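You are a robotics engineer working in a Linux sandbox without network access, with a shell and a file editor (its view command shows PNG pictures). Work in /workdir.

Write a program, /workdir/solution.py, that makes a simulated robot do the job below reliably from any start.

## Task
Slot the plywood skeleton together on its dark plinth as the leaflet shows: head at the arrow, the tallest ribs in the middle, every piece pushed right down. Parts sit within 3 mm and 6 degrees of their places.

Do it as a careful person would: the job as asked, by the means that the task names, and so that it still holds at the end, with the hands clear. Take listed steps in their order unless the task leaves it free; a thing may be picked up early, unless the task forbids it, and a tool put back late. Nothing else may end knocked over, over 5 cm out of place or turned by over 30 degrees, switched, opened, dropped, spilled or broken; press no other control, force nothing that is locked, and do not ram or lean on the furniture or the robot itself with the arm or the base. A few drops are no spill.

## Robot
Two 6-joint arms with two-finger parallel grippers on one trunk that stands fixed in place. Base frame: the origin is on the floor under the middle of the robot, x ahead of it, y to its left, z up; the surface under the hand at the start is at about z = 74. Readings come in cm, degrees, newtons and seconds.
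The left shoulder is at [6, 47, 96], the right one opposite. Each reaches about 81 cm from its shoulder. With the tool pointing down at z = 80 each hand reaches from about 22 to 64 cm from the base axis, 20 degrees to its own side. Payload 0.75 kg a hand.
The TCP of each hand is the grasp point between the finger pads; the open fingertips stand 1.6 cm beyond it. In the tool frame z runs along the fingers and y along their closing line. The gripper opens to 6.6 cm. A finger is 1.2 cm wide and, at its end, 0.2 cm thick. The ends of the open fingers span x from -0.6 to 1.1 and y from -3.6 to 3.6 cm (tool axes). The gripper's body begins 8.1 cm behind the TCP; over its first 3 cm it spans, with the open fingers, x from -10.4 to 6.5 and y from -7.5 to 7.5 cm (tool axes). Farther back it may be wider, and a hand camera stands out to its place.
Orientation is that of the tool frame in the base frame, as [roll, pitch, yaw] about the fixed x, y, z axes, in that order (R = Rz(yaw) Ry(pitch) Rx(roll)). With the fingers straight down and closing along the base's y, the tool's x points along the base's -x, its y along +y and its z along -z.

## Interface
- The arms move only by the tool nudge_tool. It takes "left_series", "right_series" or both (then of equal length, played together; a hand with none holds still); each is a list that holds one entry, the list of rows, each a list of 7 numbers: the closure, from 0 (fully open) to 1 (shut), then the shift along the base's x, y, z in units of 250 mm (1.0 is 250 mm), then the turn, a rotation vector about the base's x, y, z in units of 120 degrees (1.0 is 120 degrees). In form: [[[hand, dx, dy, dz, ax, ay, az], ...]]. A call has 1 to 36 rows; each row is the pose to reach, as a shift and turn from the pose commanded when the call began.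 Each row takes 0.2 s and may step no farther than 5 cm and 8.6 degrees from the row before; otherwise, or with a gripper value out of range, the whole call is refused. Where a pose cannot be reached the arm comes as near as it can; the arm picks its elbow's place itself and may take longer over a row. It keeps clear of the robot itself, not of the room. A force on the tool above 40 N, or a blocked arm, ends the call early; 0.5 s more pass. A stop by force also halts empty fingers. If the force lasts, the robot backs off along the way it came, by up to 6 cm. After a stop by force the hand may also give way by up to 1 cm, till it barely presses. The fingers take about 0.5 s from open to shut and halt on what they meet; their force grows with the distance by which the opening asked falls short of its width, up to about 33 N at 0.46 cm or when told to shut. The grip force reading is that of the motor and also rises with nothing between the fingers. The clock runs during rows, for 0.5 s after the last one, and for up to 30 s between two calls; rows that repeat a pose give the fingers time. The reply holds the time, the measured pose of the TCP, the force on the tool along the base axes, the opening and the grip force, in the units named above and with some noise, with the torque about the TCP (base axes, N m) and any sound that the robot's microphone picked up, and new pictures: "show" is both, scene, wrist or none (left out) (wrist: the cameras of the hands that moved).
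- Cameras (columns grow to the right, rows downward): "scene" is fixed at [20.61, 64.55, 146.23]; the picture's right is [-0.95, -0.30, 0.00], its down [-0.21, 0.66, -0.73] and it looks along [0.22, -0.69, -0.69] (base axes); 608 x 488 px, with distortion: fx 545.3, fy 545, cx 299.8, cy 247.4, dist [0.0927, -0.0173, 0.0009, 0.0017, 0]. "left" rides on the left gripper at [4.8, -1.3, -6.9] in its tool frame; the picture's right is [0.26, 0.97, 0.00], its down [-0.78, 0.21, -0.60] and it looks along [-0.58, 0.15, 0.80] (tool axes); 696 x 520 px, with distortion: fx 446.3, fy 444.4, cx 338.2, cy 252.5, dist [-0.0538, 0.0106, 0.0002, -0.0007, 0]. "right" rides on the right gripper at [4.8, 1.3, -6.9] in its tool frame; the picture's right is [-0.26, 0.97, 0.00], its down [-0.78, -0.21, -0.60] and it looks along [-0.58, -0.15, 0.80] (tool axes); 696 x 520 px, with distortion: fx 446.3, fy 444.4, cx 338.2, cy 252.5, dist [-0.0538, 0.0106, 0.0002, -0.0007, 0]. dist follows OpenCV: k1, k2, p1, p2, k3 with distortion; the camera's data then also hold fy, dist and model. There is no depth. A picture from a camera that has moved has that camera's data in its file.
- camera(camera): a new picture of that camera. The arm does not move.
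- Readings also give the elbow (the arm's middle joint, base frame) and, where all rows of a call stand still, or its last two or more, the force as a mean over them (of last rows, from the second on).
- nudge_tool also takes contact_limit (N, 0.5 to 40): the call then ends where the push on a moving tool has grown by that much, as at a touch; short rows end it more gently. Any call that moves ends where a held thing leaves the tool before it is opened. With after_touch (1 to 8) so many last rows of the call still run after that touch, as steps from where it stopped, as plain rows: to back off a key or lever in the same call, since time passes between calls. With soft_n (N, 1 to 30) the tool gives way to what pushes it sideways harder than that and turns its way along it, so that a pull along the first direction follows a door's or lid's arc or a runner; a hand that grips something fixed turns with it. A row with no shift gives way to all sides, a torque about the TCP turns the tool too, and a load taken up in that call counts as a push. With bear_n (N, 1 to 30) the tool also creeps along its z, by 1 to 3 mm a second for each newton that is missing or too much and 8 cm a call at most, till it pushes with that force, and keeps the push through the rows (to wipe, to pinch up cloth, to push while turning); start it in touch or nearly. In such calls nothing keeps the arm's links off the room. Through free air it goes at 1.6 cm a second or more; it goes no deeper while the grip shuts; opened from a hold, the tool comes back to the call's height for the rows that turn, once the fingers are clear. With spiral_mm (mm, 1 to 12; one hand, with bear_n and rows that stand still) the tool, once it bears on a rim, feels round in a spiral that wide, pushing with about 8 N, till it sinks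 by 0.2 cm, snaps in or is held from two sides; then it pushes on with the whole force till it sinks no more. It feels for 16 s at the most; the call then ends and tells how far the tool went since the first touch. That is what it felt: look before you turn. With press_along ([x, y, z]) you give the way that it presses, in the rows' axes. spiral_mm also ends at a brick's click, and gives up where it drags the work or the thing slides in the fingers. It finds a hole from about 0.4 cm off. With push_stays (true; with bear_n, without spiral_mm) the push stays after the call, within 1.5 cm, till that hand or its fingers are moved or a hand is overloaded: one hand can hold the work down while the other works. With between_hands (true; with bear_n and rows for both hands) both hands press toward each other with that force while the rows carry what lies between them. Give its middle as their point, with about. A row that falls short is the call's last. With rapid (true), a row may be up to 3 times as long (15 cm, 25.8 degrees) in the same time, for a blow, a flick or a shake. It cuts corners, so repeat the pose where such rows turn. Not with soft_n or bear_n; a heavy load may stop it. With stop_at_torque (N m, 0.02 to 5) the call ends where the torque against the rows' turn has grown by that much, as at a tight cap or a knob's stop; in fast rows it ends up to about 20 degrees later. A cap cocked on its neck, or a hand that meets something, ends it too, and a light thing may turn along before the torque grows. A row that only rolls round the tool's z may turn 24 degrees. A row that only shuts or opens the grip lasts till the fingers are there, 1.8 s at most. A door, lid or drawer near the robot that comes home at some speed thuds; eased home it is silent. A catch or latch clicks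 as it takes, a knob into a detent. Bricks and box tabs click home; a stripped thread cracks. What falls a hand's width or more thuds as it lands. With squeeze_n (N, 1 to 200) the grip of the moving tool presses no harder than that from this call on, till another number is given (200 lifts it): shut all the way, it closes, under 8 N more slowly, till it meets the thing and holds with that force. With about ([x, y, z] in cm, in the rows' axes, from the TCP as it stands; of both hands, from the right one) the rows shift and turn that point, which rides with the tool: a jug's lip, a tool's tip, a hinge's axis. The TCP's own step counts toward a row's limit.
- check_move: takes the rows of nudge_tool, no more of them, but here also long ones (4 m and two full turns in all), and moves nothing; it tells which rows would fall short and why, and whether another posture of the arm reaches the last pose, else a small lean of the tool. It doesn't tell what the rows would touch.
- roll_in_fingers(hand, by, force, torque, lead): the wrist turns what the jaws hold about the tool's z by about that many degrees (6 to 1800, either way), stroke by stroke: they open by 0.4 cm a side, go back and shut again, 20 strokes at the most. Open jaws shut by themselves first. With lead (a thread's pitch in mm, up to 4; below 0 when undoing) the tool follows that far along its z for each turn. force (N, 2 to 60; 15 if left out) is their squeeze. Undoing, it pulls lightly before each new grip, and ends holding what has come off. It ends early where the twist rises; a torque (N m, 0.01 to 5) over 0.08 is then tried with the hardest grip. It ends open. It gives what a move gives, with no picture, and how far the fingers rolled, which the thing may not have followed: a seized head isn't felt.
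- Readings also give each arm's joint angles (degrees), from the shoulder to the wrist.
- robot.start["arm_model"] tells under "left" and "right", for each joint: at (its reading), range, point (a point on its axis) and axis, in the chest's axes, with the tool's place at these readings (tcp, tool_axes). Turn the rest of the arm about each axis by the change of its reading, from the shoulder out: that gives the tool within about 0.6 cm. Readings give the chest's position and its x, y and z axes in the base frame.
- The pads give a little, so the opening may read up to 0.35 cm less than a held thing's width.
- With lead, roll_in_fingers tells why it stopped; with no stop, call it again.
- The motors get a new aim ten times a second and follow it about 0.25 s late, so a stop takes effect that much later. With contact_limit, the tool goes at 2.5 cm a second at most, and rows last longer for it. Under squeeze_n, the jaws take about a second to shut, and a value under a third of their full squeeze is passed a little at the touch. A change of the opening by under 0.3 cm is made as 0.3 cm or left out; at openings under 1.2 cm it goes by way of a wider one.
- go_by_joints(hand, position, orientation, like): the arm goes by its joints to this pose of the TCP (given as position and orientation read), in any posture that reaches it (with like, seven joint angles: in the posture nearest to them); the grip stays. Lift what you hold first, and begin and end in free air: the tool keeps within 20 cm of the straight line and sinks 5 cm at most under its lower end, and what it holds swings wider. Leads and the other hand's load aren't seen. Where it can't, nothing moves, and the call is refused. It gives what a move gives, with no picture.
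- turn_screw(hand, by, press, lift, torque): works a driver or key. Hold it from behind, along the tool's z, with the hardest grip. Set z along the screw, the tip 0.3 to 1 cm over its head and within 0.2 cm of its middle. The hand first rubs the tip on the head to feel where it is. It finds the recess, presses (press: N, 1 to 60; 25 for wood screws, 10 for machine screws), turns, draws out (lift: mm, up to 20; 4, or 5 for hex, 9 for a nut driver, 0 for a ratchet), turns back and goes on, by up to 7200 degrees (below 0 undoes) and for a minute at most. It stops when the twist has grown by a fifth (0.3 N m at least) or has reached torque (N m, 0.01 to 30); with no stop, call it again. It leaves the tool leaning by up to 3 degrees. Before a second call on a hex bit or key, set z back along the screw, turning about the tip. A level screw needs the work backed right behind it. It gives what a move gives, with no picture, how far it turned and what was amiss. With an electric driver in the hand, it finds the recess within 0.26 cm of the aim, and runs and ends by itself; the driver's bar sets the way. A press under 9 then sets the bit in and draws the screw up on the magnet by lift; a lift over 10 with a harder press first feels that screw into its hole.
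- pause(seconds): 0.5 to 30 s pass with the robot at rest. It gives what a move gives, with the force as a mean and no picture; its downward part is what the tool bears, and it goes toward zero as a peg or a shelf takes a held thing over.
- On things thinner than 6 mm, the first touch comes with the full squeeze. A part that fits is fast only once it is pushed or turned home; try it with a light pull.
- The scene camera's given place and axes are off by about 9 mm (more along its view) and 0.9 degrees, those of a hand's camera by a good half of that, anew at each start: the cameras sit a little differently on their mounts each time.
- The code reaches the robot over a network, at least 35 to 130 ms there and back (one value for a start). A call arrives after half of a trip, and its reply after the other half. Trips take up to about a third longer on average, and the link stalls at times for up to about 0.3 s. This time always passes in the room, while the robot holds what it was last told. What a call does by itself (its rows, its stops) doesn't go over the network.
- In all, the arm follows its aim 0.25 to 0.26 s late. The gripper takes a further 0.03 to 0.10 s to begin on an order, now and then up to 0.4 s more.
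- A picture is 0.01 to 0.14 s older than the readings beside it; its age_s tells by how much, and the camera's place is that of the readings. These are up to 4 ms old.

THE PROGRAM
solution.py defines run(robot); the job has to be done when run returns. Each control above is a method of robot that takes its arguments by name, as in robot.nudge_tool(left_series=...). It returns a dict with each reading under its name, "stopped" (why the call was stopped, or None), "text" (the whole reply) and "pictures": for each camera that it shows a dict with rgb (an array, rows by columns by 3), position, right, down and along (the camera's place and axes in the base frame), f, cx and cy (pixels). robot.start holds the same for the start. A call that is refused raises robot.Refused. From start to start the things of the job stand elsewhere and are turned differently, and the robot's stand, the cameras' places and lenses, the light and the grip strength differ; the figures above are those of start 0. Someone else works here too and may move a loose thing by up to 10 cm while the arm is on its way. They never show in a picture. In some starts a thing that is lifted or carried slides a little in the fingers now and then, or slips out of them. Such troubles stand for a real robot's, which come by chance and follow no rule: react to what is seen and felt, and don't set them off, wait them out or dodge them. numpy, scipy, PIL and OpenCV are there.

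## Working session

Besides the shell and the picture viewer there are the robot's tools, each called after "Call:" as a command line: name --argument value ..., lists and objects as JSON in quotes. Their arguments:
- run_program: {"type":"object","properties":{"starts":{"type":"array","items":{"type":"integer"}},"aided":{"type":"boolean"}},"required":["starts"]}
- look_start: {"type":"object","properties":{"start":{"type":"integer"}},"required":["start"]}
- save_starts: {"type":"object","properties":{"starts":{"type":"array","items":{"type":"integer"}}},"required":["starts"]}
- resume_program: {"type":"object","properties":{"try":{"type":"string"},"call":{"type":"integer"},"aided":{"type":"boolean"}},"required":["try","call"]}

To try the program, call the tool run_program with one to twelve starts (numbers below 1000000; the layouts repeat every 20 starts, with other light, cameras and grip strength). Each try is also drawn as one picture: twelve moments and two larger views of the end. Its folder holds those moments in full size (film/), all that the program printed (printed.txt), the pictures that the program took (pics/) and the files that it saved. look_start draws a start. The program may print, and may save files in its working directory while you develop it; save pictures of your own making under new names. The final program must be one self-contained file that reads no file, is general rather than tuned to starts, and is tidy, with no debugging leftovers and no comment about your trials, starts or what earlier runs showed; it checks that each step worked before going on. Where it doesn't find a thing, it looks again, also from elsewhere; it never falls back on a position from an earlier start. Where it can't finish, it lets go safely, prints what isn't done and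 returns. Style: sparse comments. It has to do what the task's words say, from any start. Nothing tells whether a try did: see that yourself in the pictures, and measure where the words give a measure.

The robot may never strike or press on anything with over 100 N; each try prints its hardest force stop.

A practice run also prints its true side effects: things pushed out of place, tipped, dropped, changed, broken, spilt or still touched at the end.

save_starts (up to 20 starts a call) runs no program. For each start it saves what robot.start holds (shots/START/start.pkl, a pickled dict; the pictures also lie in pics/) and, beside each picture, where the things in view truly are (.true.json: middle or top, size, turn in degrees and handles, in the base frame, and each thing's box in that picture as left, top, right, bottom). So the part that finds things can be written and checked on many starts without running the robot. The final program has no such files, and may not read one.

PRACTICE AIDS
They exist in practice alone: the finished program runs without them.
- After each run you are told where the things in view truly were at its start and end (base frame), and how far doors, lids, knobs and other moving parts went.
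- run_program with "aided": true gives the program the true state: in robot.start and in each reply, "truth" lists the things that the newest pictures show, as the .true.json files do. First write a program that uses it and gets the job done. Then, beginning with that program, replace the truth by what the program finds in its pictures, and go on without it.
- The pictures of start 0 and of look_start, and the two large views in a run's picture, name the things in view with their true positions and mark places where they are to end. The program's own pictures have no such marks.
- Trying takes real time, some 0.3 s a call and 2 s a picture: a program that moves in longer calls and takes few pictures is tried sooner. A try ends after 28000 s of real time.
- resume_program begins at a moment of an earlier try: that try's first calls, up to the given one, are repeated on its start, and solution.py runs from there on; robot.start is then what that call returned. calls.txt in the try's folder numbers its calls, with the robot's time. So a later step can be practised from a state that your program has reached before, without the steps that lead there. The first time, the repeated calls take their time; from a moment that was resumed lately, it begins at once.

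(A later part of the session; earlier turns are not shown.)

```bash
cd /workdir; cat src/a_geo.py src/b_shapes.py src/c_view.py
```

```text
"""Slots the plywood skeleton together on its plinth.

One Kalman filter holds the arms' calibration and the pose of every thing; it is fed by
fitting the things' edges to the hand cameras' pictures. Lengths are in cm, angles in degrees.
"""
import itertools

import cv2
import numpy as np
from scipy.ndimage import label, map_coordinates
from scipy.optimize import linear_sum_assignment
from scipy.spatial import ConvexHull, cKDTree
from scipy.spatial.transform import Rotation

RAD = np.pi / 180
norm = np.linalg.norm


class Trouble(Exception):
    """A step did not work."""


# ---------------------------------------------------------------- poses

def rot(v):
    return cv2.Rodrigues(np.array(v, float) * RAD)[0]


def rotvec(R):
    return Rotation.from_matrix(R).as_rotvec() / RAD


def pose(p=(0, 0, 0), R=None):
    T = np.eye(4)
    T[:3, 3] = p
    if R is not None:
        T[:3, :3] = R
    return T


def shift(x=0.0, y=0.0, z=0.0):
    return pose((x, y, z))


def turn(x=0.0, y=0.0, z=0.0):
    return pose(R=rot((x, y, z)))


def inv(T):
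    return pose(-T[:3, :3].T @ T[:3, 3], T[:3, :3].T)


def about(point, T):
    return pose(point) @ T @ inv(pose(point))


def raised(T, height):
    return shift(z=height) @ T


def apply(T, points):
    return np.asarray(points) @ T[:3, :3].T + T[:3, 3]


def twist(d):
    return pose(d[:3], rot(d[3:]))


def untwist(T):
    return np.r_[T[:3, 3], rotvec(T[:3, :3])]


def offset(A, B):
    """Shift and turn from A to B along the base's axes."""
    return np.r_[B[:3, 3] - A[:3, 3], rotvec(B[:3, :3] @ A[:3, :3].T)]


def moved(T, d):
    return pose(T[:3, 3] + d[:3], rot(d[3:]) @ T[:3, :3])


def adjoint(T):
    R, A = T[:3, :3], np.zeros((6, 6))
    A[:3, :3] = A[3:, 3:] = R
    A[:3, 3:] = np.cross(T[:3, 3], R.T).T * RAD
    return A


def heading(T):
    return np.arctan2(T[1, 0], T[0, 0]) / RAD


def ramp(x, zero, one):
    return np.clip((x - zero) / (one - zero), 0, 1)


# ---------------------------------------------------------------- shapes

PLY, GROOVE = 0.6, 0.73
FLAT, UPRIGHT, ACROSS = (0, 1, 2), (0, 2, 1), (1, 2, 0)


class Shape:
    """Faces to draw, edges to fit, slabs to keep clear of and points to test."""

    def __init__(self, colour):
        self.colour = colour
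        self.faces, self.slabs = [], []
        self.edges, self.points = np.zeros((0, 4, 3)), np.zeros((0, 3))

    def edge(self, a, b, n1, n2):
        self.edges = np.r_[self.edges, [[a, b, n1, n2]]]
        return self

    def prism(self, outline, low, high, axes):
        outline, M = np.array(outline, float), np.eye(3)[list(axes)]
        A, B = (np.c_[outline, np.full(len(outline), h)] @ M for h in (low, high))
        d = np.roll(outline, -1, 0) - outline
        N = np.c_[d[:, 1], -d[:, 0], 0 * d[:, 0]] @ M / norm(d, axis=1)[:, None]
        N *= np.sign(cv2.contourArea(outline.astype(np.float32), True))
        self.faces += [(A, -M[2]), (B, M[2])]
        self.slabs.append((outline, low, high, M))
        for i, j in zip(range(len(A)), np.roll(range(len(A)), -1)):
            self.faces.append((np.array([A[i], A[j], B[j], B[i]]), N[i]))
            self.edge(A[i], A[j], N[i], -M[2]).edge(B[i], B[j], N[i], M[2])
            if N[i] @ N[i - 1] < 0.9:
                self.edge(A[i], B[i], N[i], N[i - 1])
            line = np.linspace(A[i] + B[i], A[j] + B[j], int(norm(d[i]) / 0.9) + 1, endpoint=False)
            self.points = np.r_[self.points, line / 2]
        return self

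    def mark(self, outline, height, axes, side=1):
        M = np.eye(3)[list(axes)]
        A = np.c_[np.array(outline, float), np.full(len(outline), height)] @ M
        self.faces.append((A + side * 0.004 * M[2], side * M[2]))
        for a, b in zip(A, np.roll(A, -1, 0)):
            self.edge(a, b, side * M[2], side * M[2])
        return self

    def hull(self, corners, spacing):
        corners = np.array(corners, float)
        hull = ConvexHull(corners)
        rims, insides = [corners], []
        for simplex, plane in zip(hull.simplices, hull.equations):
            a, b, c = corners[simplex]
            self.faces.append((corners[simplex], plane[:3]))
            rims += [np.linspace(p, q, 25) for p, q in ((a, b), (b, c), (c, a))]
            insides += [np.linspace(p, c, 25) for p in np.linspace(a, b, 25)]
        points = np.vstack(rims + insides)
        self.points = np.r_[self.points, points[np.unique(np.round(points / spacing), axis=0, return_index=True)[1]]]
        return self

    def distance(self, points, within):
        """Least signed distance of the points, counted up to `within`."""
        least = within
        for outline, low, high, M in self.slabs:
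            P = points @ M.T
            P = P[((P > np.r_[outline.min(0), low] - within) & (P < np.r_[outline.max(0), high] + within)).all(1)]
            if len(P):
                d, r = np.roll(outline, -1, 0) - outline, P[:, None, :2] - outline
                t = np.clip((r * d).sum(2) / (d * d).sum(1), 0, 1)
                flat = norm(r - t[..., None] * d, axis=2).min(1)
                left = (d[:, 0] * r[..., 1] - d[:, 1] * r[..., 0]) * d[:, 1] > 0
                crossed = ((r[..., 1] >= 0) != (r[..., 1] >= d[:, 1])) & left
                flat[crossed.sum(1) % 2 == 1] *= -1
                deep = np.maximum(low - P[:, 2], P[:, 2] - high)
                least = min(least, np.where((flat > 0) & (deep > 0), np.hypot(flat, deep), np.maximum(flat, deep)).min())
        return least


def rectangle(x, y, width, depth):
    return [(x + a * width / 2, y + b * depth / 2) for a, b in ((-1, -1), (1, -1), (1, 1), (-1, 1))]


def box(x, y, z):
    return list(itertools.product(x, y, z))


def plate(outline):
    shape = Shape('wood').prism(outline, -PLY / 2, PLY / 2, UPRIGHT)
    shape.outline = np.array(outline, float)
    shape.height = shape.outline[:, 1].max()
    return shape


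def mirrored(half):
    return plate(half + [(-x, z) for x, z in reversed(half)])


def notch(x, floor, first, second, way):
    rise = 0.22 * np.sign(first - floor)
    return [(x - way * 0.49, first), (x - way * 0.315, first - rise), (x - way * 0.315, floor),
            (x + way * 0.315, floor), (x + way * 0.315, second - rise), (x + way * 0.49, second)]


def rib(height):
    return mirrored([(0.315, 3.6), (0.315, 2.2), (0.6, 1.8), (1.3, 2.2), (1.8, 1.6), (1.9, 0), (2.4, 0), (2.8, 1.8),
                     (2.6, 3.6), (1.6, 5), (0.75, 5.6), (0.65, height - 0.4), (0.35, height)])


def backbone():
    outline = [(-15.2, 4.6), (-15.4, 3.2), (-12.6, 2.2), (-10.6, 0)] + notch(-9, 1, 0, 0, 1) + notch(9, 1, 0, 0, 1)
    outline += [(10.4, 0), (17.6, -0.9), (17.8, -0.3)]
    outline += notch(14, 0.7, 1.55, 1.97, -1) + notch(11.6, 1.7, 2.52, 3.02, -1) + [(9.8, 3.6)]
    for x in range(7, -8, -2):
        outline += notch(x, 2.6, 3.6, 3.6, -1)
    return plate(outline + [(-10.4, 3.6), (-12, 4.6)] + notch(-13.4, 3.6, 4.6, 4.6, -1))


def skull():
    shape = plate([(-3.7, 0), (-0.55, 0), (-0.315, 0.3), (-0.315, 1.4), (0.315, 1.4), (0.315, 0.3), (0.55, 0), (1.4, 0),
                   (2.1, 1.2), (1.8, 2.8), (0.4, 3.6), (-1.5, 3.5), (-3.4, 2.8), (-4.4, 2.1), (-4.4, 1.4), (-3.8, 1),
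                   (-3.5, 1.5), (-3.1, 1.1), (-2.8, 1.5), (-1.8, 1.1), (-3.8, 0.5)])
    eye = [(-0.8 + 0.4 * np.cos(a), 2.5 + 0.4 * np.sin(a)) for a in np.arange(10) * np.pi / 5]
    return shape.mark(eye, PLY / 2, UPRIGHT).mark(eye, -PLY / 2, UPRIGHT, -1)


def plinth():
    shape = Shape('brown').prism(rectangle(0, 0, 22.4, 10.8), 0, 1.4, FLAT)
    shape.edges = shape.edges[shape.edges[:, :2, 2].min(1) > 1]  # a dark band makes the lower edges unreliable
    for x, y in itertools.product((-9, 9), (-3.4, 3.4)):
        shape.mark(rectangle(x, y, 0.64, 1.42), 1.4, FLAT)
    return shape.mark(ARROW, 1.4, FLAT)


def grooved(length, width, top, floor, grooves):
    outline = [(-width / 2, top), (-width / 2, 0), (width / 2, 0), (width / 2, top)]
    for y in grooves[::-1]:
        outline += [(y + GROOVE / 2, top), (y + GROOVE / 2, floor), (y - GROOVE / 2, floor), (y - GROOVE / 2, top)]
    shape = Shape('grey').prism(outline, -length / 2, length / 2, ACROSS)
    shape.length, shape.width, shape.top, shape.floor, shape.grooves = length, width, top, floor, grooves
    return shape


def rack(count):
    return grooved(9.6, count * 3.6 - 0.4, 1.35, 0.5, (np.arange(count) - (count - 1) / 2) * 3.6)


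def holder():
    return grooved(14, 4, 2.3, 1.2, [0])


def leaflet():
    return Shape('white').prism([(0, 0), (20, 0), (17, 29.5)], -21, 21, UPRIGHT)


def trunk():
    shape = Shape('black').prism(rectangle(0, 0, 36, 120), 60, 85.3, FLAT)
    return shape.prism(rectangle(6, 47, 17, 19), 85, 100, FLAT).prism(rectangle(6, -47, 17, 19), 85, 100, FLAT)


def finger(side):
    """In the hand's frame: its origin lies between the fingertips and its z runs along the fingers."""
    def section(back, x0, x1, y0, y1):
        return box((x0, x1), (side * y0, side * y1), [-back])

    middle = section(5, -2.4, 1.55, 0.5, 2.35)
    shape = Shape('black').hull(section(0, -0.47, 0.5, 0, 0.2) + middle, 0.6)
    shape.hull(middle + section(6.5, -3.3, 2.3, 0.6, 2.9) + section(9.6, -3.4, 2, 0.7, 2.9), 1.2)
    shape.rim = np.array([[(0.512, 0.203, -0.02), (1.113, 1.487, -3.02)], [(0.462, 0, 0.005), (-0.469, -0.013, -0.015)],
                          [(-0.469, -0.013, -0.015), (-1.922, 0.387, -4.02)]]) * (1, side, 1)
    return shape


def palm(side):
    shape = Shape('black').hull(box((-3.9, 2.1), (-7.5, 7.5), (-13, -9.4)), 1.5)
    shape.hull(box((-3.2, 2), (-2.2, 2.2), (-23, -13)), 2).hull(box((-10.8, -3), (-2.6, 2.6), (-16, -11)), 2)
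    lens = box(np.linspace(4, 6.2, 4), np.linspace(-0.2, -2.5, 4) * side, np.linspace(-10.4, -8, 3))
    shape.points = np.r_[shape.points, lens]
    return shape


TRUNK = trunk()
ARROW = [(-7.4, -4), (-5.15, -4.92), (-5.15, -3.08)]
RIBS = {'tallest rib': 12.4, 'tall rib': 10.6, 'short rib': 8.8, 'shortest rib': 7.0}
SHAPES = {name: rib(height) for name, height in RIBS.items()}
SHAPES.update({
    'pair of legs': mirrored([(1.2, 3.8), (2.4, 2.8), (2.7, 0.9), (2.7, 0.2), (2.85, 0), (3.95, 0), (4.1, 0.2),
                              (4.1, 0.9), (4.7, 0.9), (4.5, 1.5), (4, 1.9), (3.9, 3.7), (3, 5.3), (1.6, 6.1),
                              (1.4, 7.1), (0.5, 7.1), (0.315, 6.8), (0.315, 5.5)]),
    'tail bone': mirrored([(0.315, 1.5), (0.315, 0.4), (0.6, 0), (1.3, 0), (2.1, 1.3), (0.65, 2.9), (0.4, 4.1)]),
    'neck crosspiece': mirrored([(0.315, 1.4), (0.315, 0.3), (0.55, 0), (2, 0), (2.5, 0.8), (2.5, 2.8), (1.87, 2.8),
                                 (1.715, 2.6), (1.715, 1.8), (1.085, 1.8), (1.085, 2.6), (0.93, 2.8)]),
    'skull half': skull(),
    'backbone': backbone()})
SYMMETRIC = set(SHAPES) - {'backbone', 'skull half'}


# ---------------------------------------------------------------- pictures

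class View:
    """A picture without distortion, with its colour classes and edges."""

    def __init__(self, picture):
        self.focal, self.centre = np.array([picture['f'], picture['fy']]), np.array([picture['cx'], picture['cy']])
        self.size = np.array(picture['rgb'].shape[1::-1])
        K = np.r_[np.c_[np.diag(self.focal), self.centre], [[0, 0, 1]]]
        self.rays = np.linalg.inv(K)
        maps = cv2.initUndistortRectifyMap(K, np.array(picture['dist'], float), None, K, tuple(self.size), cv2.CV_32FC1)
        self.rgb = cv2.remap(picture['rgb'], *maps, cv2.INTER_CUBIC, borderMode=cv2.BORDER_REPLICATE)
        self.image = cv2.GaussianBlur(self.rgb.astype(np.float32), (0, 0), 0.7)
        soft = cv2.GaussianBlur(self.image, (0, 0), 0.8)
        r, g, b = cv2.split(np.log(soft + 2))
        red, yellow, value = r - g, g - b, soft.max(2)
        self.colours = {
            'wood': ramp(yellow, 0.26, 0.36) * ramp(red, -0.04, 0.06) * ramp(red, 0.48, 0.38) * ramp(value, 14, 26),
            'brown': ramp(red, 0.1, 0.17) * ramp(yellow - red, 0.18, 0.08) * ramp(value, 14, 26),
            'grey': ramp(abs(red), 0.17, 0.1) * ramp(abs(yellow), 0.24, 0.16) * ramp(value, 140, 110),
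            'black': ramp(value, 60, 40),
            'white': ramp(abs(red), 0.2, 0.14) * ramp(value, 120, 150)}
        self.colours = {name: shade.astype(np.float16) for name, shade in self.colours.items()}
        self.levels = {}

    def pixels(self, C):
        return C[..., :2] / np.maximum(C[..., 2:], 0.3) * self.focal + self.centre

    def at(self, array, u):
        x, y = np.moveaxis(np.clip(np.round(u), 0, self.size - 1).astype(int), -1, 0)
        return array[y, x].astype(np.float32) if array.dtype == np.float16 else array[y, x]

    def inside(self, u, margin=5):
        return ((u > margin) & (u < self.size - 1 - margin)).all(-1)

    def render(self, items):
        """Draws (shape, pose in the camera) pairs into maps of nearness, face and item."""
        self.near = np.zeros(self.size[::-1], np.float32)
        self.face = np.zeros(self.size[::-1], np.int16)
        owners = [-1]
        for item, (shape, M) in enumerate(items):
            eye = inv(M)[:3, 3]
            for corners, normal in shape.faces:
                distance = normal @ (corners[0] - eye)
                if distance < -1e-3 and self.fill(apply(M, corners), M[:3, :3] @ normal / distance, len(owners)):
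                    owners.append(item)
        self.item = np.array(owners, np.int8)[self.face]

    def fill(self, C, plane, number):
        if C[:, 2].min() < 1:
            kept = []
            for a, b in zip(C, np.roll(C, -1, 0)):
                kept += [a] if a[2] >= 1 else []
                kept += [a + (b - a) * (1 - a[2]) / (b[2] - a[2])] if (a[2] >= 1) != (b[2] >= 1) else []
            if not kept:
                return False
            C = np.array(kept)
        u = self.pixels(C)
        (x0, y0), (x1, y1) = np.maximum(u.min(0), 0).astype(int), np.minimum(u.max(0) + 2, self.size).astype(int)
        if x1 <= x0 or y1 <= y0:
            return False
        mask = np.zeros((y1 - y0, x1 - x0), np.uint8)
        cv2.fillPoly(mask, [np.round((u - (x0, y0)) * 16).astype(np.int32)], 1, shift=4)
        a = (plane @ self.rays).astype(np.float32)
        near = a[0] * np.arange(x0, x1, dtype=np.float32) + (a[1] * np.arange(y0, y1, dtype=np.float32)[:, None] + a[2])
        near = np.minimum(near, np.float32(1 / C[:, 2].min()))
        mask = (mask > 0) & (near > self.near[y0:y1, x0:x1])
        np.copyto(self.near[y0:y1, x0:x1], near, where=mask)
        np.copyto(self.face[y0:y1, x0:x1], number, where=mask)
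        return True

    def samples(self, shape, M, item, step=4, real=True):
        """Points on the drawn item's visible edges, with the edges' normals in the picture, pointing off it."""
        E, eye = shape.edges, inv(M)[:3, 3]
        facing = (((eye - E[:, 0])[:, None] * E[:, 2:]).sum(2) > 0).any(1)
        ends = apply(M, E[:, :2])
        length = norm(np.diff(self.pixels(ends), axis=1)[:, 0], axis=1)
        count = np.where(facing, np.clip(length / step, 1, 90), 0).astype(int)
        e = np.repeat(np.arange(len(E)), count)
        t = (np.arange(count.sum()) - np.repeat(np.cumsum(count) - count, count) + 0.5) / count[e]
        along = E[e, 1] - E[e, 0]
        P = E[e, 0] + t[:, None] * along
        C = apply(M, P)
        u = self.pixels(C)
        tangent = self.pixels(C + 1e-3 * along @ M[:3, :3].T) - u
        N = tangent[:, ::-1] * (-1, 1) / (norm(tangent, axis=1)[:, None] + 1e-12)
        N[self.at(self.item, u - 2 * N) != item] *= -1
        far, inner, outer, beyond = (self.at(self.face, u + k * N) for k in (-3.2, -1.6, 1.6, 3.2))
        seen = np.min([self.at(self.near, u + k * N) for k in (-1, 0, 1)], 0) * (C[:, 2] - 0.25) < 1
        seen &= self.at(self.near, u + 3.2 * N) * (C[:, 2] - 1.5) < 1
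        seen &= (C[:, 2] > 2) & self.inside(u) & (length[e] * np.minimum(t, 1 - t) > 1.8)
        seen &= (inner != outer) & (far == inner) & (outer == beyond) & (self.at(self.item, u - 2 * N) == item)
        if shape.colour != 'wood' and real:
            seen &= np.max([self.at(self.colours['wood'], u + k * N) for k in (-2, 2)], 0) < 0.6
        bare = self.at(self.item, u + 2 * N) != item
        return P[seen], N[seen], bare[seen]

    def motion(self, P, M):
        """Pixels of the points, and how they move with a twist of the thing."""
        C = apply(M, P)
        G = np.zeros((len(P), 2, 3))
        G[:, 0, 0], G[:, 1, 1], G[:, :, 2] = 1, 1, -C[:, :2] / C[:, 2:]
        G = G * self.focal[:, None] / C[:, 2, None, None] @ M[:3, :3]
        return self.pixels(C), np.concatenate([G, np.cross(P[:, None], G) * RAD], 2)

    def edges(self, u, N, reach):
        """Offset along N of the nearest clear edge, and its weight."""
        k = np.arange(-reach - 2, reach + 3)
        profile = 0
        for aside in (-1, 0, 1):
            X = ((u + aside * N[:, ::-1] * (1, -1))[:, None] + k[:, None] * N[:, None]).astype(np.float32)
            profile = profile + cv2.remap(self.image, X[..., 0], X[..., 1], cv2.INTER_LINEAR,
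                                          borderMode=cv2.BORDER_REPLICATE) / 3
        slope = norm(profile[:, 2:] - profile[:, :-2], axis=2) / 2
        middle, k = slope[:, 1:-1], k[2:-2]
        peaks = np.where((middle >= slope[:, :-2]) & (middle >= slope[:, 2:]), np.minimum(middle, 8), 0)
        best = (peaks * np.exp(-(k / reach) ** 2)).argmax(1)
        a, b, c = (slope[np.arange(len(u)), best + i] for i in range(3))
        found = k[best] + np.clip(0.5 * (a - c) / np.minimum(a - 2 * b + c, -1e-6), -0.6, 0.6)
        return found, ramp(b, 1.5, 5) * (peaks.max(1) > 0)

    def level(self, scale):
        """Edge strength in eight directions, in cells of `scale` pixels."""
        if scale not in self.levels:
            if scale == 1:
                root = 8 * np.sqrt(cv2.GaussianBlur(self.image, (0, 0), 0.8) + 8)
                gx, gy = cv2.Sobel(root, -1, 1, 0) / 8, cv2.Sobel(root, -1, 0, 1) / 8
                xx, xy, yy = ((a * b).sum(2) for a, b in ((gx, gx), (gx, gy), (gy, gy)))
                maps = []
                for a in np.arange(8) * np.pi / 8:
                    c, s = np.float32(np.cos(a)), np.float32(np.sin(a))
                    across = np.maximum(c * c * xx + 2 * c * s * xy + s * s * yy, 0)
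                    strength = np.maximum(np.sqrt(across) - 1.5 * np.sqrt(np.maximum(xx + yy - across, 0)) - 0.3, 0)
                    maps.append(strength / (strength + 1.5))
            else:
                maps = [cv2.dilate(np.float32(m), np.ones((3, 3)))[::2, ::2] for m in self.level(scale // 2)]
                maps = [cv2.blur(m, (3, 3)) for m in maps]
            self.levels[scale] = np.array(maps, np.float16)
        return self.levels[scale]

    def search(self, colour, P, N, bare, M, spread):
        """The twist within the spread (a covariance) that lays the edge points best on edges of that colour."""
        random = np.random.default_rng(0)
        pick = random.permutation(len(P))[:220]
        N, bare = N[pick], bare[pick]
        u, G = self.motion(P[pick], M)
        root = np.linalg.cholesky(spread)
        G = (G @ root).astype(np.float32)
        way = np.round(np.arctan2(N[:, 1], N[:, 0]) / np.pi * 8).astype(int) % 8
        elite, width = np.zeros((1, 6)), 1.3
        blur = np.sqrt((G ** 2).sum((1, 2)).mean())
        while blur * width > 0.7:
            scale = int(2 ** np.clip(np.round(np.log2(blur * width / 5)), 0, 3))
            z = np.r_[elite, elite[np.arange(700) % len(elite)] + width * random.standard_normal((700, 6))]
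            v = u + (z @ G.reshape(-1, 6).T).reshape(len(z), -1, 2)
            x, y = np.moveaxis(np.clip(np.round(v), 0, self.size - 1).astype(int) // scale, -1, 0)
            within, without = (self.at(self.colours[colour], v + k * N) for k in (-1.5 - scale, 1.5 + scale))
            score = self.level(scale)[way, y, x] * (0.25 + 0.75 * within) + 0.3 * bare * (within - without)
            score = (score * self.inside(v, 0)).mean(1) - 0.003 * (z ** 2).sum(1)
            elite, width = z[np.argsort(-score)[:14]], width * 0.55
        return root @ elite[0]

    def plan(self, array, camera, x, y, z):
        """The array's values at the base frame's points, and where they show past the robot."""
        C = apply(inv(camera), np.stack(np.broadcast_arrays(x, y, z), -1))
        u = self.pixels(C)
        return self.at(array, u), self.inside(u) & (C[..., 2] > 3) & self.at(self.free, u)
```

```bash
cd /workdir; cat src/d_world.py src/e_arm.py
```

```text
# ---------------------------------------------------------------- what is known

class Body:
    """A thing whose pose is known, relative to its parent, up to a twist in the filter's state."""

    def __init__(self, world, name, shape=None):
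        self.world, self.name, self.shape = world, name, shape
        self.slot = world.allot(np.zeros(6))
        self.parent, self.base = None, np.eye(4)

    def local(self):
        return self.base @ twist(self.world.x[self.slot])

    def pose(self):
        return self.parent.pose() @ self.local() if self.parent else self.local()

    def jacobian(self):
        J = self.parent.jacobian() if self.parent else np.zeros((6, len(self.world.x)))
        J[:, self.slot] += adjoint(self.pose())
        return J

    def attach(self, parent, local, sigma, frame=np.eye(4)):
        world = self.world
        self.parent, self.base = parent, local
        world.x[self.slot] = world.P[self.slot] = world.P[:, self.slot] = 0
        self.loosen(sigma, frame)
        return self

    def loosen(self, sigma, frame=np.eye(4)):
        A = adjoint(frame) * sigma
        self.world.P[self.slot, self.slot] += A @ A.T

    def offset(self, forebear):
        return np.eye(4) if self is forebear else self.parent.offset(forebear) @ self.local()

    def root(self):
        return self.parent.root() if isinstance(self.parent, Body) and self.parent.shape else self

    def family(self):
        return [self] + [kin for body in self.world.bodies if body.parent is self for kin in body.family()]


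def without_swell(G, weight, bare):
    """The weighted rows, less what a blur that swells or shrinks the outline could explain."""
    rim = weight * bare
    return G * weight[:, None] - np.outer(rim, rim @ G) / (rim.sum() + 1 / 0.2 ** 2)


class World:
    def __init__(self, robot):
        self.robot, self.reply = robot, robot.start
        self.x, self.P = np.zeros(0), np.zeros((0, 0))
        self.table = Body(self, 'table').attach(None, shift(z=74), (0, 0, 0.5, 0.05, 0.05, 0))
        self.arms = [Arm(self, 'left'), Arm(self, 'right')]
        self.bodies = []

    def allot(self, sigma):
        n = len(self.x)
        self.x, self.P = np.r_[self.x, 0 * sigma], np.pad(self.P, (0, len(sigma)))
        self.P[n:, n:] = np.diag(np.square(sigma))
        return slice(n, len(self.x))

    def add(self, name, shape):
        self.bodies.append(Body(self, name, shape))
        return self.bodies[-1]

    def known(self):
        return [body for body in self.bodies if body.parent and body.root().parent]

    def other(self, arm):
        return self.arms[arm is self.arms[0]]

    def snapshot(self):
        return self.x.copy(), self.P.copy(), [(body.parent, body.base) for body in self.bodies]

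    def restore(self, snapshot):
        self.x, self.P = snapshot[0].copy(), snapshot[1].copy()
        for body, link in zip(self.bodies, snapshot[2]):
            body.parent, body.base = link

    def read(self, reply):
        self.reply = reply
        for arm in self.arms:
            arm.read(reply)

    def look(self, arm, picture=None):
        view = View(picture or self.robot.camera(camera=arm.side)['pictures'][arm.side])
        view.arm, view.reply, arm.view = arm, self.reply, view
        arm.mount_found = arm.mount_found or self.find_mount(view)
        self.draw(view, [])
        view.free = cv2.erode(np.uint8(view.item < 0), np.ones((13, 13))) > 0
        return view

    def draw(self, view, bodies):
        to_camera = inv(view.arm.camera.pose())
        items = [(body.shape, body.pose()) for body in bodies]
        items += view.arm.pieces() + self.other(view.arm).pieces()
        view.render([(shape, to_camera @ T) for shape, T in items])

    def relative(self, body, other):
        """How the state moves the body against the other one, along the body's axes."""
        return adjoint(inv(body.pose())) @ (body.jacobian() - other.jacobian())

    def observe(self, view, bodies, least=0.5):
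        """Fits the bodies one after another; gives for each the share of its edges that were found."""
        scene, drawn, shares = self.known(), None, {}

        def samples(body):
            nonlocal drawn
            to_camera = inv(view.arm.camera.pose())
            marks = np.array([apply(to_camera @ b.pose(), b.shape.points[::9]).mean(0) for b in scene])
            marks = np.r_[view.pixels(marks) * (marks[:, 2:] > 3), view.pixels(apply(to_camera @ body.pose(), body.shape.points))]
            if drawn is None or abs(marks[:len(scene)] - drawn[0]).max() > 1.2 or \
                    (drawn[2] is body and abs(marks[len(scene):] - drawn[1])[view.inside(drawn[1])].max(initial=0) > 1.2):
                self.draw(view, scene)
                drawn = marks[:len(scene)], marks[len(scene):], body
            elif drawn[2] is not body:
                drawn = drawn[0], marks[len(scene):], body
            return view.samples(body.shape, to_camera @ body.pose(), scene.index(body))

        for body in bodies:
            shares[body] = self.track(view, body, body.shape.colour, samples, least)
        return shares

    def evidence(self, view, body, shape, local=np.eye(4)):
        """How many of the shape's edge points show and how many are missing, if it stood there in the body's place."""
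        to_camera = inv(view.arm.camera.pose())
        items = [(shape, body.pose() @ local)] + [(b.shape, b.pose()) for b in self.known() if b is not body]
        items = [(shape, to_camera @ T) for shape, T in items + view.arm.pieces() + self.other(view.arm).pieces()]
        view.render(items)
        P, N, _ = view.samples(*items[0], 0)
        if not len(P):
            return np.zeros(2)
        found, weight = view.edges(view.pixels(apply(items[0][1], P)), N, 2)
        return np.bincount((abs(found) > 1.2) | (weight < 0.3), minlength=2)

    def track(self, view, body, colour, samples, least):
        """One update of the filter. Gives None if too little shows, and 0 if it does not fit."""
        camera, start = view.arm.camera, self.x.copy()
        P, N, bare = samples(body)
        if len(P) < 14:
            return None
        H = self.relative(body, camera)
        spread = H @ self.P @ H.T + 1e-8 * np.eye(6)
        guess = view.search(colour, P, N, bare, inv(camera.pose()) @ body.pose(), spread)
        self.x = start + self.P @ H.T @ np.linalg.solve(spread, guess)
        wide = norm(view.motion(P, inv(camera.pose()) @ body.pose())[1] @ guess, axis=1).max() > 8
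        for reach in (8, 5, 3, 2) if wide else (4, 2):
            P, N, bare = samples(body)
            if len(P) < 14:
                self.x = start
                return None
            u, G = view.motion(P, inv(camera.pose()) @ body.pose())
            G = (G * N[..., None]).sum(1)
            found, weight = view.edges(u, N, reach)
            if colour in ('wood', 'black'):
                weight = weight * view.at(view.colours[colour], u + (found[:, None] - 2.5) * N)
            H = self.relative(body, camera)
            spread, done, step = H @ self.P @ H.T, H @ (self.x - start), np.zeros(6)
            for width in np.geomspace(reach * 0.7, max(0.6, reach / 5), 5):
                w = weight / (1 + ((found - G @ step) / width) ** 2) ** 2 / 0.3 ** 2 / max(1, len(P) / 40)
                weighted = without_swell(G, w, bare).T
                information = weighted @ G
                gain = np.linalg.inv(np.eye(6) + information @ spread)
                pull = gain @ (weighted @ found + information @ done)
                step = spread @ pull - done
            self.x = start + self.P @ H.T @ pull
        share = np.mean((abs(found - G @ step) < 0.9) & (weight > 0.3))
        surprise = pull @ spread @ pull
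        if share < min(least + 0.008 * surprise, 0.9) or surprise > 40:
            self.x = start
            return 0.0
        self.P -= self.P @ H.T @ gain @ information @ H @ self.P
        self.P = (self.P + self.P.T) / 2
        return share

    def find_mount(self, view):
        """Finds the camera's place on its hand from the outline of the fingers."""
        arm = view.arm

        def samples(_):
            M, P, N = inv(arm.camera.local()), [], []
            for side, shape in zip((1, -1), arm.fingers):
                apart = np.array([0, side * arm.gap / 2, 0])
                middle = view.pixels(apply(M, apart + (-0.1, 0.3 * side, -1.2)))
                for (a, b), count in zip(shape.rim + apart, (30, 8, 30)):
                    ua, ub = view.pixels(apply(M, [a, b]))
                    normal = (ub - ua)[::-1] * (1, -1) / norm(ub - ua)
                    P += list(np.linspace(a, b, count + 4)[2:-2])
                    N += [normal * np.sign(normal @ (ua - middle))] * count
            P, N = np.array(P), np.array(N)
            shown = view.inside(view.pixels(apply(M, P)), 8)
            return P[shown], N[shown], np.ones(shown.sum(), bool)

        return self.track(view, arm, 'black', samples, 0.45)


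# ---------------------------------------------------------------- arms

JOINTS = [0, 1, 3, 4, 5, 6]
TIPS = shift(0.39, 0, 1.52)
DOWN = turn(y=180)
WRIST = (-0.39, 0, -21.5)
OPEN, EMPTY, LONGEST = 6.6, 0.2, 59.3
WANDER = np.array([0.07, 0.07, 0.07, 0.17, 0.17, 0.17])
AIM = np.array([0.05, 0.05, 0.12, 0.15, 0.15, 0.05])
IN_HAND = np.array([0.15, 0.05, 0.15, 1.5, 2.5, 1.8])


class Arm:
    """Poses are those of the hand's frame (between the fingertips), as the filter believes them."""

    def __init__(self, world, side):
        self.world, self.side, self.sign = world, side, 1 if side == 'left' else -1
        start = world.robot.start
        model, chest = start['arm_model'][side], np.array(start['chest position'])
        self.zero, self.range = np.array(model['at'])[JOINTS], np.array(model['range'])[JOINTS]
        self.pivots, axes = np.array(model['point'])[JOINTS] + chest, np.array(model['axis'])[JOINTS]
        self.axes = axes / norm(axes, axis=1)[:, None]
        self.tool = pose(model['tcp'] + chest, Rotation.from_matrix(np.transpose(model['tool_axes'])).as_matrix())
        self.errors = world.allot(np.array([2, 2, 2, 2, 2, 2, 0, 1, 1.5, 1.5, 1.5, 0.0]))
        self.wander = world.allot(WANDER)
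        self.q, self.opening, self.mount_found, self.failed = self.zero, OPEN, False, []
        self.read(start)
        self.home, self.aim, self.aim_doubt = self.q, self.q + 0.75 * self.friction(self.q)[0], np.diag(AIM ** 2)
        picture = start['pictures'][side]
        given = pose(picture['position'], np.c_[picture['right'], picture['down'], picture['along']])
        mount = inv(self.reading @ TIPS) @ given
        mount = pose((4.4, -1.26 * self.sign, -8.435), Rotation.from_matrix(mount[:3, :3]).as_matrix())
        self.camera = Body(world, 'camera').attach(self, mount, (0.4, 0.4, 0.65, 0.4, 0.4, 0.4))
        self.fingers, self.palm = [finger(1), finger(-1)], palm(self.sign)

    def chain(self, q):
        """The tool's pose, and each joint's axis and a point on it."""
        R, t, axes, pivots = np.eye(3), np.zeros(3), [], []
        for axis, pivot, angle in zip(self.axes, self.pivots, q - self.zero):
            axes.append(R @ axis)
            pivots.append(R @ pivot + t)
            step = rot(axis * angle)
            t, R = t + R @ (pivot - step @ pivot), R @ step
        return pose(t, R) @ self.tool, np.array(axes), np.array(pivots)

    @staticmethod
    def levers(axes, pivots, point):
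        return (axes[:, 0] * (point[1] - pivots[:, 1]) - axes[:, 1] * (point[0] - pivots[:, 0])) / 40

    def hand(self, q):
        T, axes, pivots = self.chain(q)
        errors, levers = self.world.x[self.errors], self.levers(axes, pivots, T[:3, 3])
        T, axes, pivots = self.chain(q + errors[:6] - errors[6:] * levers)
        return T @ TIPS @ twist(self.world.x[self.wander]), axes, pivots, levers

    def pose(self):
        key = self.q.tobytes() + self.world.x[self.errors.start:self.wander.stop].tobytes()
        if key != getattr(self, 'key', None):
            self.key, self.posed = key, self.hand(self.q)
        return self.posed[0].copy()

    def jacobian(self):
        J = np.zeros((6, len(self.world.x)))
        J[:, self.wander] = adjoint(self.pose())
        _, axes, pivots, levers = self.posed
        screws = np.c_[np.cross(pivots, axes) * RAD, axes].T
        J[:, self.errors] = np.c_[screws, -screws * levers]
        return J

    def pieces(self, T=None, gap=None):
        T, gap = self.pose() if T is None else T, self.gap if gap is None else gap
        return [(self.palm, T)] + [(shape, T @ shift(y=side * gap / 2)) for side, shape in zip((1, -1), self.fingers)]

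    def load(self):
        return next((body for body in self.world.bodies if body.parent is self), None)

    def hold(self, part, local):
        part.attach(self, local, IN_HAND, inv(local))

    def cloud(self, gap=None, loaded=True):
        """Points on the hand and on what it holds, in the hand's frame."""
        items = self.pieces(np.eye(4), gap) + [(body.shape, body.local()) for body in [self.load()] if body and loaded]
        return np.vstack([apply(T, shape.points) for shape, T in items])

    def links(self, q):
        pivots = self.hand(q)[2]
        return np.r_[np.linspace(pivots[1], pivots[2], 10), np.linspace(pivots[2], pivots[4], 12)]

    def stretch(self, T):
        return norm(apply(T, WRIST) - self.pivots[1])

    def reach(self, T, margin=1.0):
        """Joint angles that reach the pose with something to spare, or None."""
        if not 22 < self.stretch(T) < LONGEST + 2.5:
            return None
        q, miss = self.solve(T, self.home)
        shoulder, wrist = self.chain(q)[2][[1, 4]]
        spare = min((q - self.range[:, 0]).min(), (self.range[:, 1] - q).min(), q[4] - 12, wrist[0] - 1,
                    4 + 4 * (LONGEST - norm(wrist - shoulder)))
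        return q if miss < 0.1 and spare > 4 * margin else None

    def solve(self, goal, q, model=None):
        """Joint angles for the pose, starting from q, and by how much they miss it."""
        weights = np.array([1, 1, 1, 0.35, 0.35, 0.35])
        for _ in range(40):
            T, axes, pivots = (model or self.hand)(q)[:3]
            miss = offset(T, goal) * weights
            J = np.c_[np.cross(axes, T[:3, 3] - pivots) * RAD, axes].T * weights[:, None]
            step = np.linalg.solve(J.T @ J + 2e-4 * np.eye(6), J.T @ miss)
            q, before = np.clip(q + step / max(1, abs(step).max() / 20), *self.range.T), q
            if abs(q - before).max() < 0.01:
                break
        return q, norm(miss)

    def read(self, reply):
        turned = Rotation.from_euler('xyz', reply[self.side + '_orientation'], degrees=True)
        self.reading = pose(reply[self.side + '_position'], turned.as_matrix())
        self.gap = reply[self.side + '_finger_gap']
        self.force = np.array(reply[self.side + '_contact_force'])
        q = self.solve(self.reading, np.array(reply[self.side + '_joint angles'])[JOINTS], self.chain)[0]
        world, kept = self.world, np.exp(-(norm(q - self.q) + 0.2) / 40)
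        world.x[self.wander] *= kept
        world.P[self.wander] *= kept
        world.P[:, self.wander] *= kept
        world.P[self.wander, self.wander] += np.diag((1 - kept ** 2) * WANDER ** 2)
        self.q = q

    def friction(self, q):
        """The aim that holds each joint against its weight, and the further aim that sets it moving."""
        T, axes, pivots = self.chain(q)
        lever = self.levers(axes, pivots, 0.6 * T[:3, 3] + 0.4 * pivots[4])
        return lever * (0, 1.15, 0.45, 1.3, 0.7, 0), (0.16, 0.3, 0.35, 0.1, 0.2, 0.19) + abs(lever) * (0, 0.68, 0.1, 0.45, 0.3, 0)

    def aim_for(self, q, ways):
        weight, slack = self.friction(q)
        return q + weight + ways * slack

    def learn_aim(self, ways):
        """Rows are steps from a commanded pose that no reading tells; a free move sharpens the guess of it."""
        T, axes, pivots = self.chain(self.q)
        joints = np.linalg.pinv(np.c_[np.cross(axes, T[:3, 3] - pivots) * RAD, axes @ T[:3, :3]].T)
        H = joints * abs(ways)[:, None]
        gain = self.aim_doubt @ H.T @ np.linalg.inv(H @ self.aim_doubt @ H.T + 0.3 ** 2 * np.eye(6))
        self.aim = self.aim - joints @ gain @ np.clip(self.aim - self.aim_for(self.q, ways), -2, 2)
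        self.aim_doubt = self.aim_doubt - gain @ H @ self.aim_doubt

    def play(self, aims, **options):
        """Sends joint aims as rows."""
        poses, before = [], self.chain(self.aim)[0]
        for aim in aims:
            T = self.chain(aim)[0]
            d = offset(before, T)
            count = int(max(norm(d[:3]) / 4.8, norm(d[3:]) / 8.3)) + 1
            poses += [moved(before, d * (i + 1) / count) for i in range(count)]
            before = T
        before = self.chain(self.aim)[0]
        for part in np.array_split(poses, (len(poses) + 35) // 36):
            rows = [[1 - self.opening / OPEN, *(offset(before, T) / np.repeat((25, 120), 3)).tolist()] for T in part]
            try:
                reply = self.world.robot.nudge_tool(**{self.side + '_series': [rows]}, **options)
            except self.world.robot.Refused as refusal:
                raise Trouble(f'a move of the {self.side} arm was refused: {refusal}')
            self.world.read(reply)
            before = part[-1]
            if reply['stopped']:
                for arm in self.world.arms:
                    arm.aim, arm.aim_doubt = arm.q, np.diag(AIM ** 2)
                raise Trouble(f'the {self.side} arm was {reply["stopped"]}')
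            if 'out of reach' in reply['text']:
                self.aim, self.aim_doubt = self.aim_for(self.q, 0), np.diag((8 * AIM) ** 2)
                raise Trouble(f'the {self.side} arm fell short')
        self.aim = aims[-1]
        if (part := self.load()) and self.gap < EMPTY:
            part.parent = None
            raise Trouble(f'the {part.name} slipped out of the fingers')

    def glide(self, path):
        """Moves through close joint angles, taking up each joint's slack where it turns round."""
        start = before = mark = self.q
        ways, aims = np.zeros(6), []
        for q in path:
            going = abs(q - mark) > 0.045
            turned = going & (np.sign(q - mark) != ways)
            ways, mark = np.where(going, np.sign(q - mark), ways), np.where(going, q, mark)
            if not aims and len(path) > 1 and turned[1:3].any():
                aims.append(self.aim_for(before, 0.8 * ways))
            aims.append(self.aim_for(q, ways))
            before = q
        self.play(aims + aims[-1:] * int(norm(before - start) > 4))
        return ways

    def follow(self, poses):
        path = [self.q]
        for T in poses:
            path.append(self.solve(T, path[-1])[0])
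        self.glide(path[1:])

    def move(self, goal, step=1.0):
        here = self.pose()
        d = offset(here, goal)
        count = max(int(max(norm(d[:3]), norm(d[3:]) / 3) / step + 0.99), 1)
        self.follow([moved(here, d * (i + 1) / count) for i in range(count)])

    def miss(self, goal, point=(0, 0, 0)):
        return norm(offset(self.pose() @ pose(point), goal @ pose(point)) * (1, 1, 0.4, 0.06, 0.06, 0.06))

    def settle(self, goal, within, point=(0, 0, 0), tries=5):
        """Moves until that point of the hand is within the distance of its goal."""
        for _ in range(tries):
            if self.miss(goal, point) < within:
                break
            self.move(goal)

    def jaws(self, opening, squeeze=200):
        """As the fingers open from a hold, the arm stops pushing."""
        aim = self.aim_for(self.q, 0) if opening and not self.opening else self.aim
        self.opening = float(np.clip(opening, 0, OPEN))
        self.play([aim] * 2, squeeze_n=squeeze)

    def open(self):
        if self.gap < OPEN - 0.5:
            self.jaws(OPEN)


def hand_at(p, yaw, tilt):
    """Fingers down, then tilted to point toward the heading `yaw`; the camera trails on the near side."""
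    return pose(p) @ turn(z=yaw) @ turn(y=-tilt) @ DOWN
```

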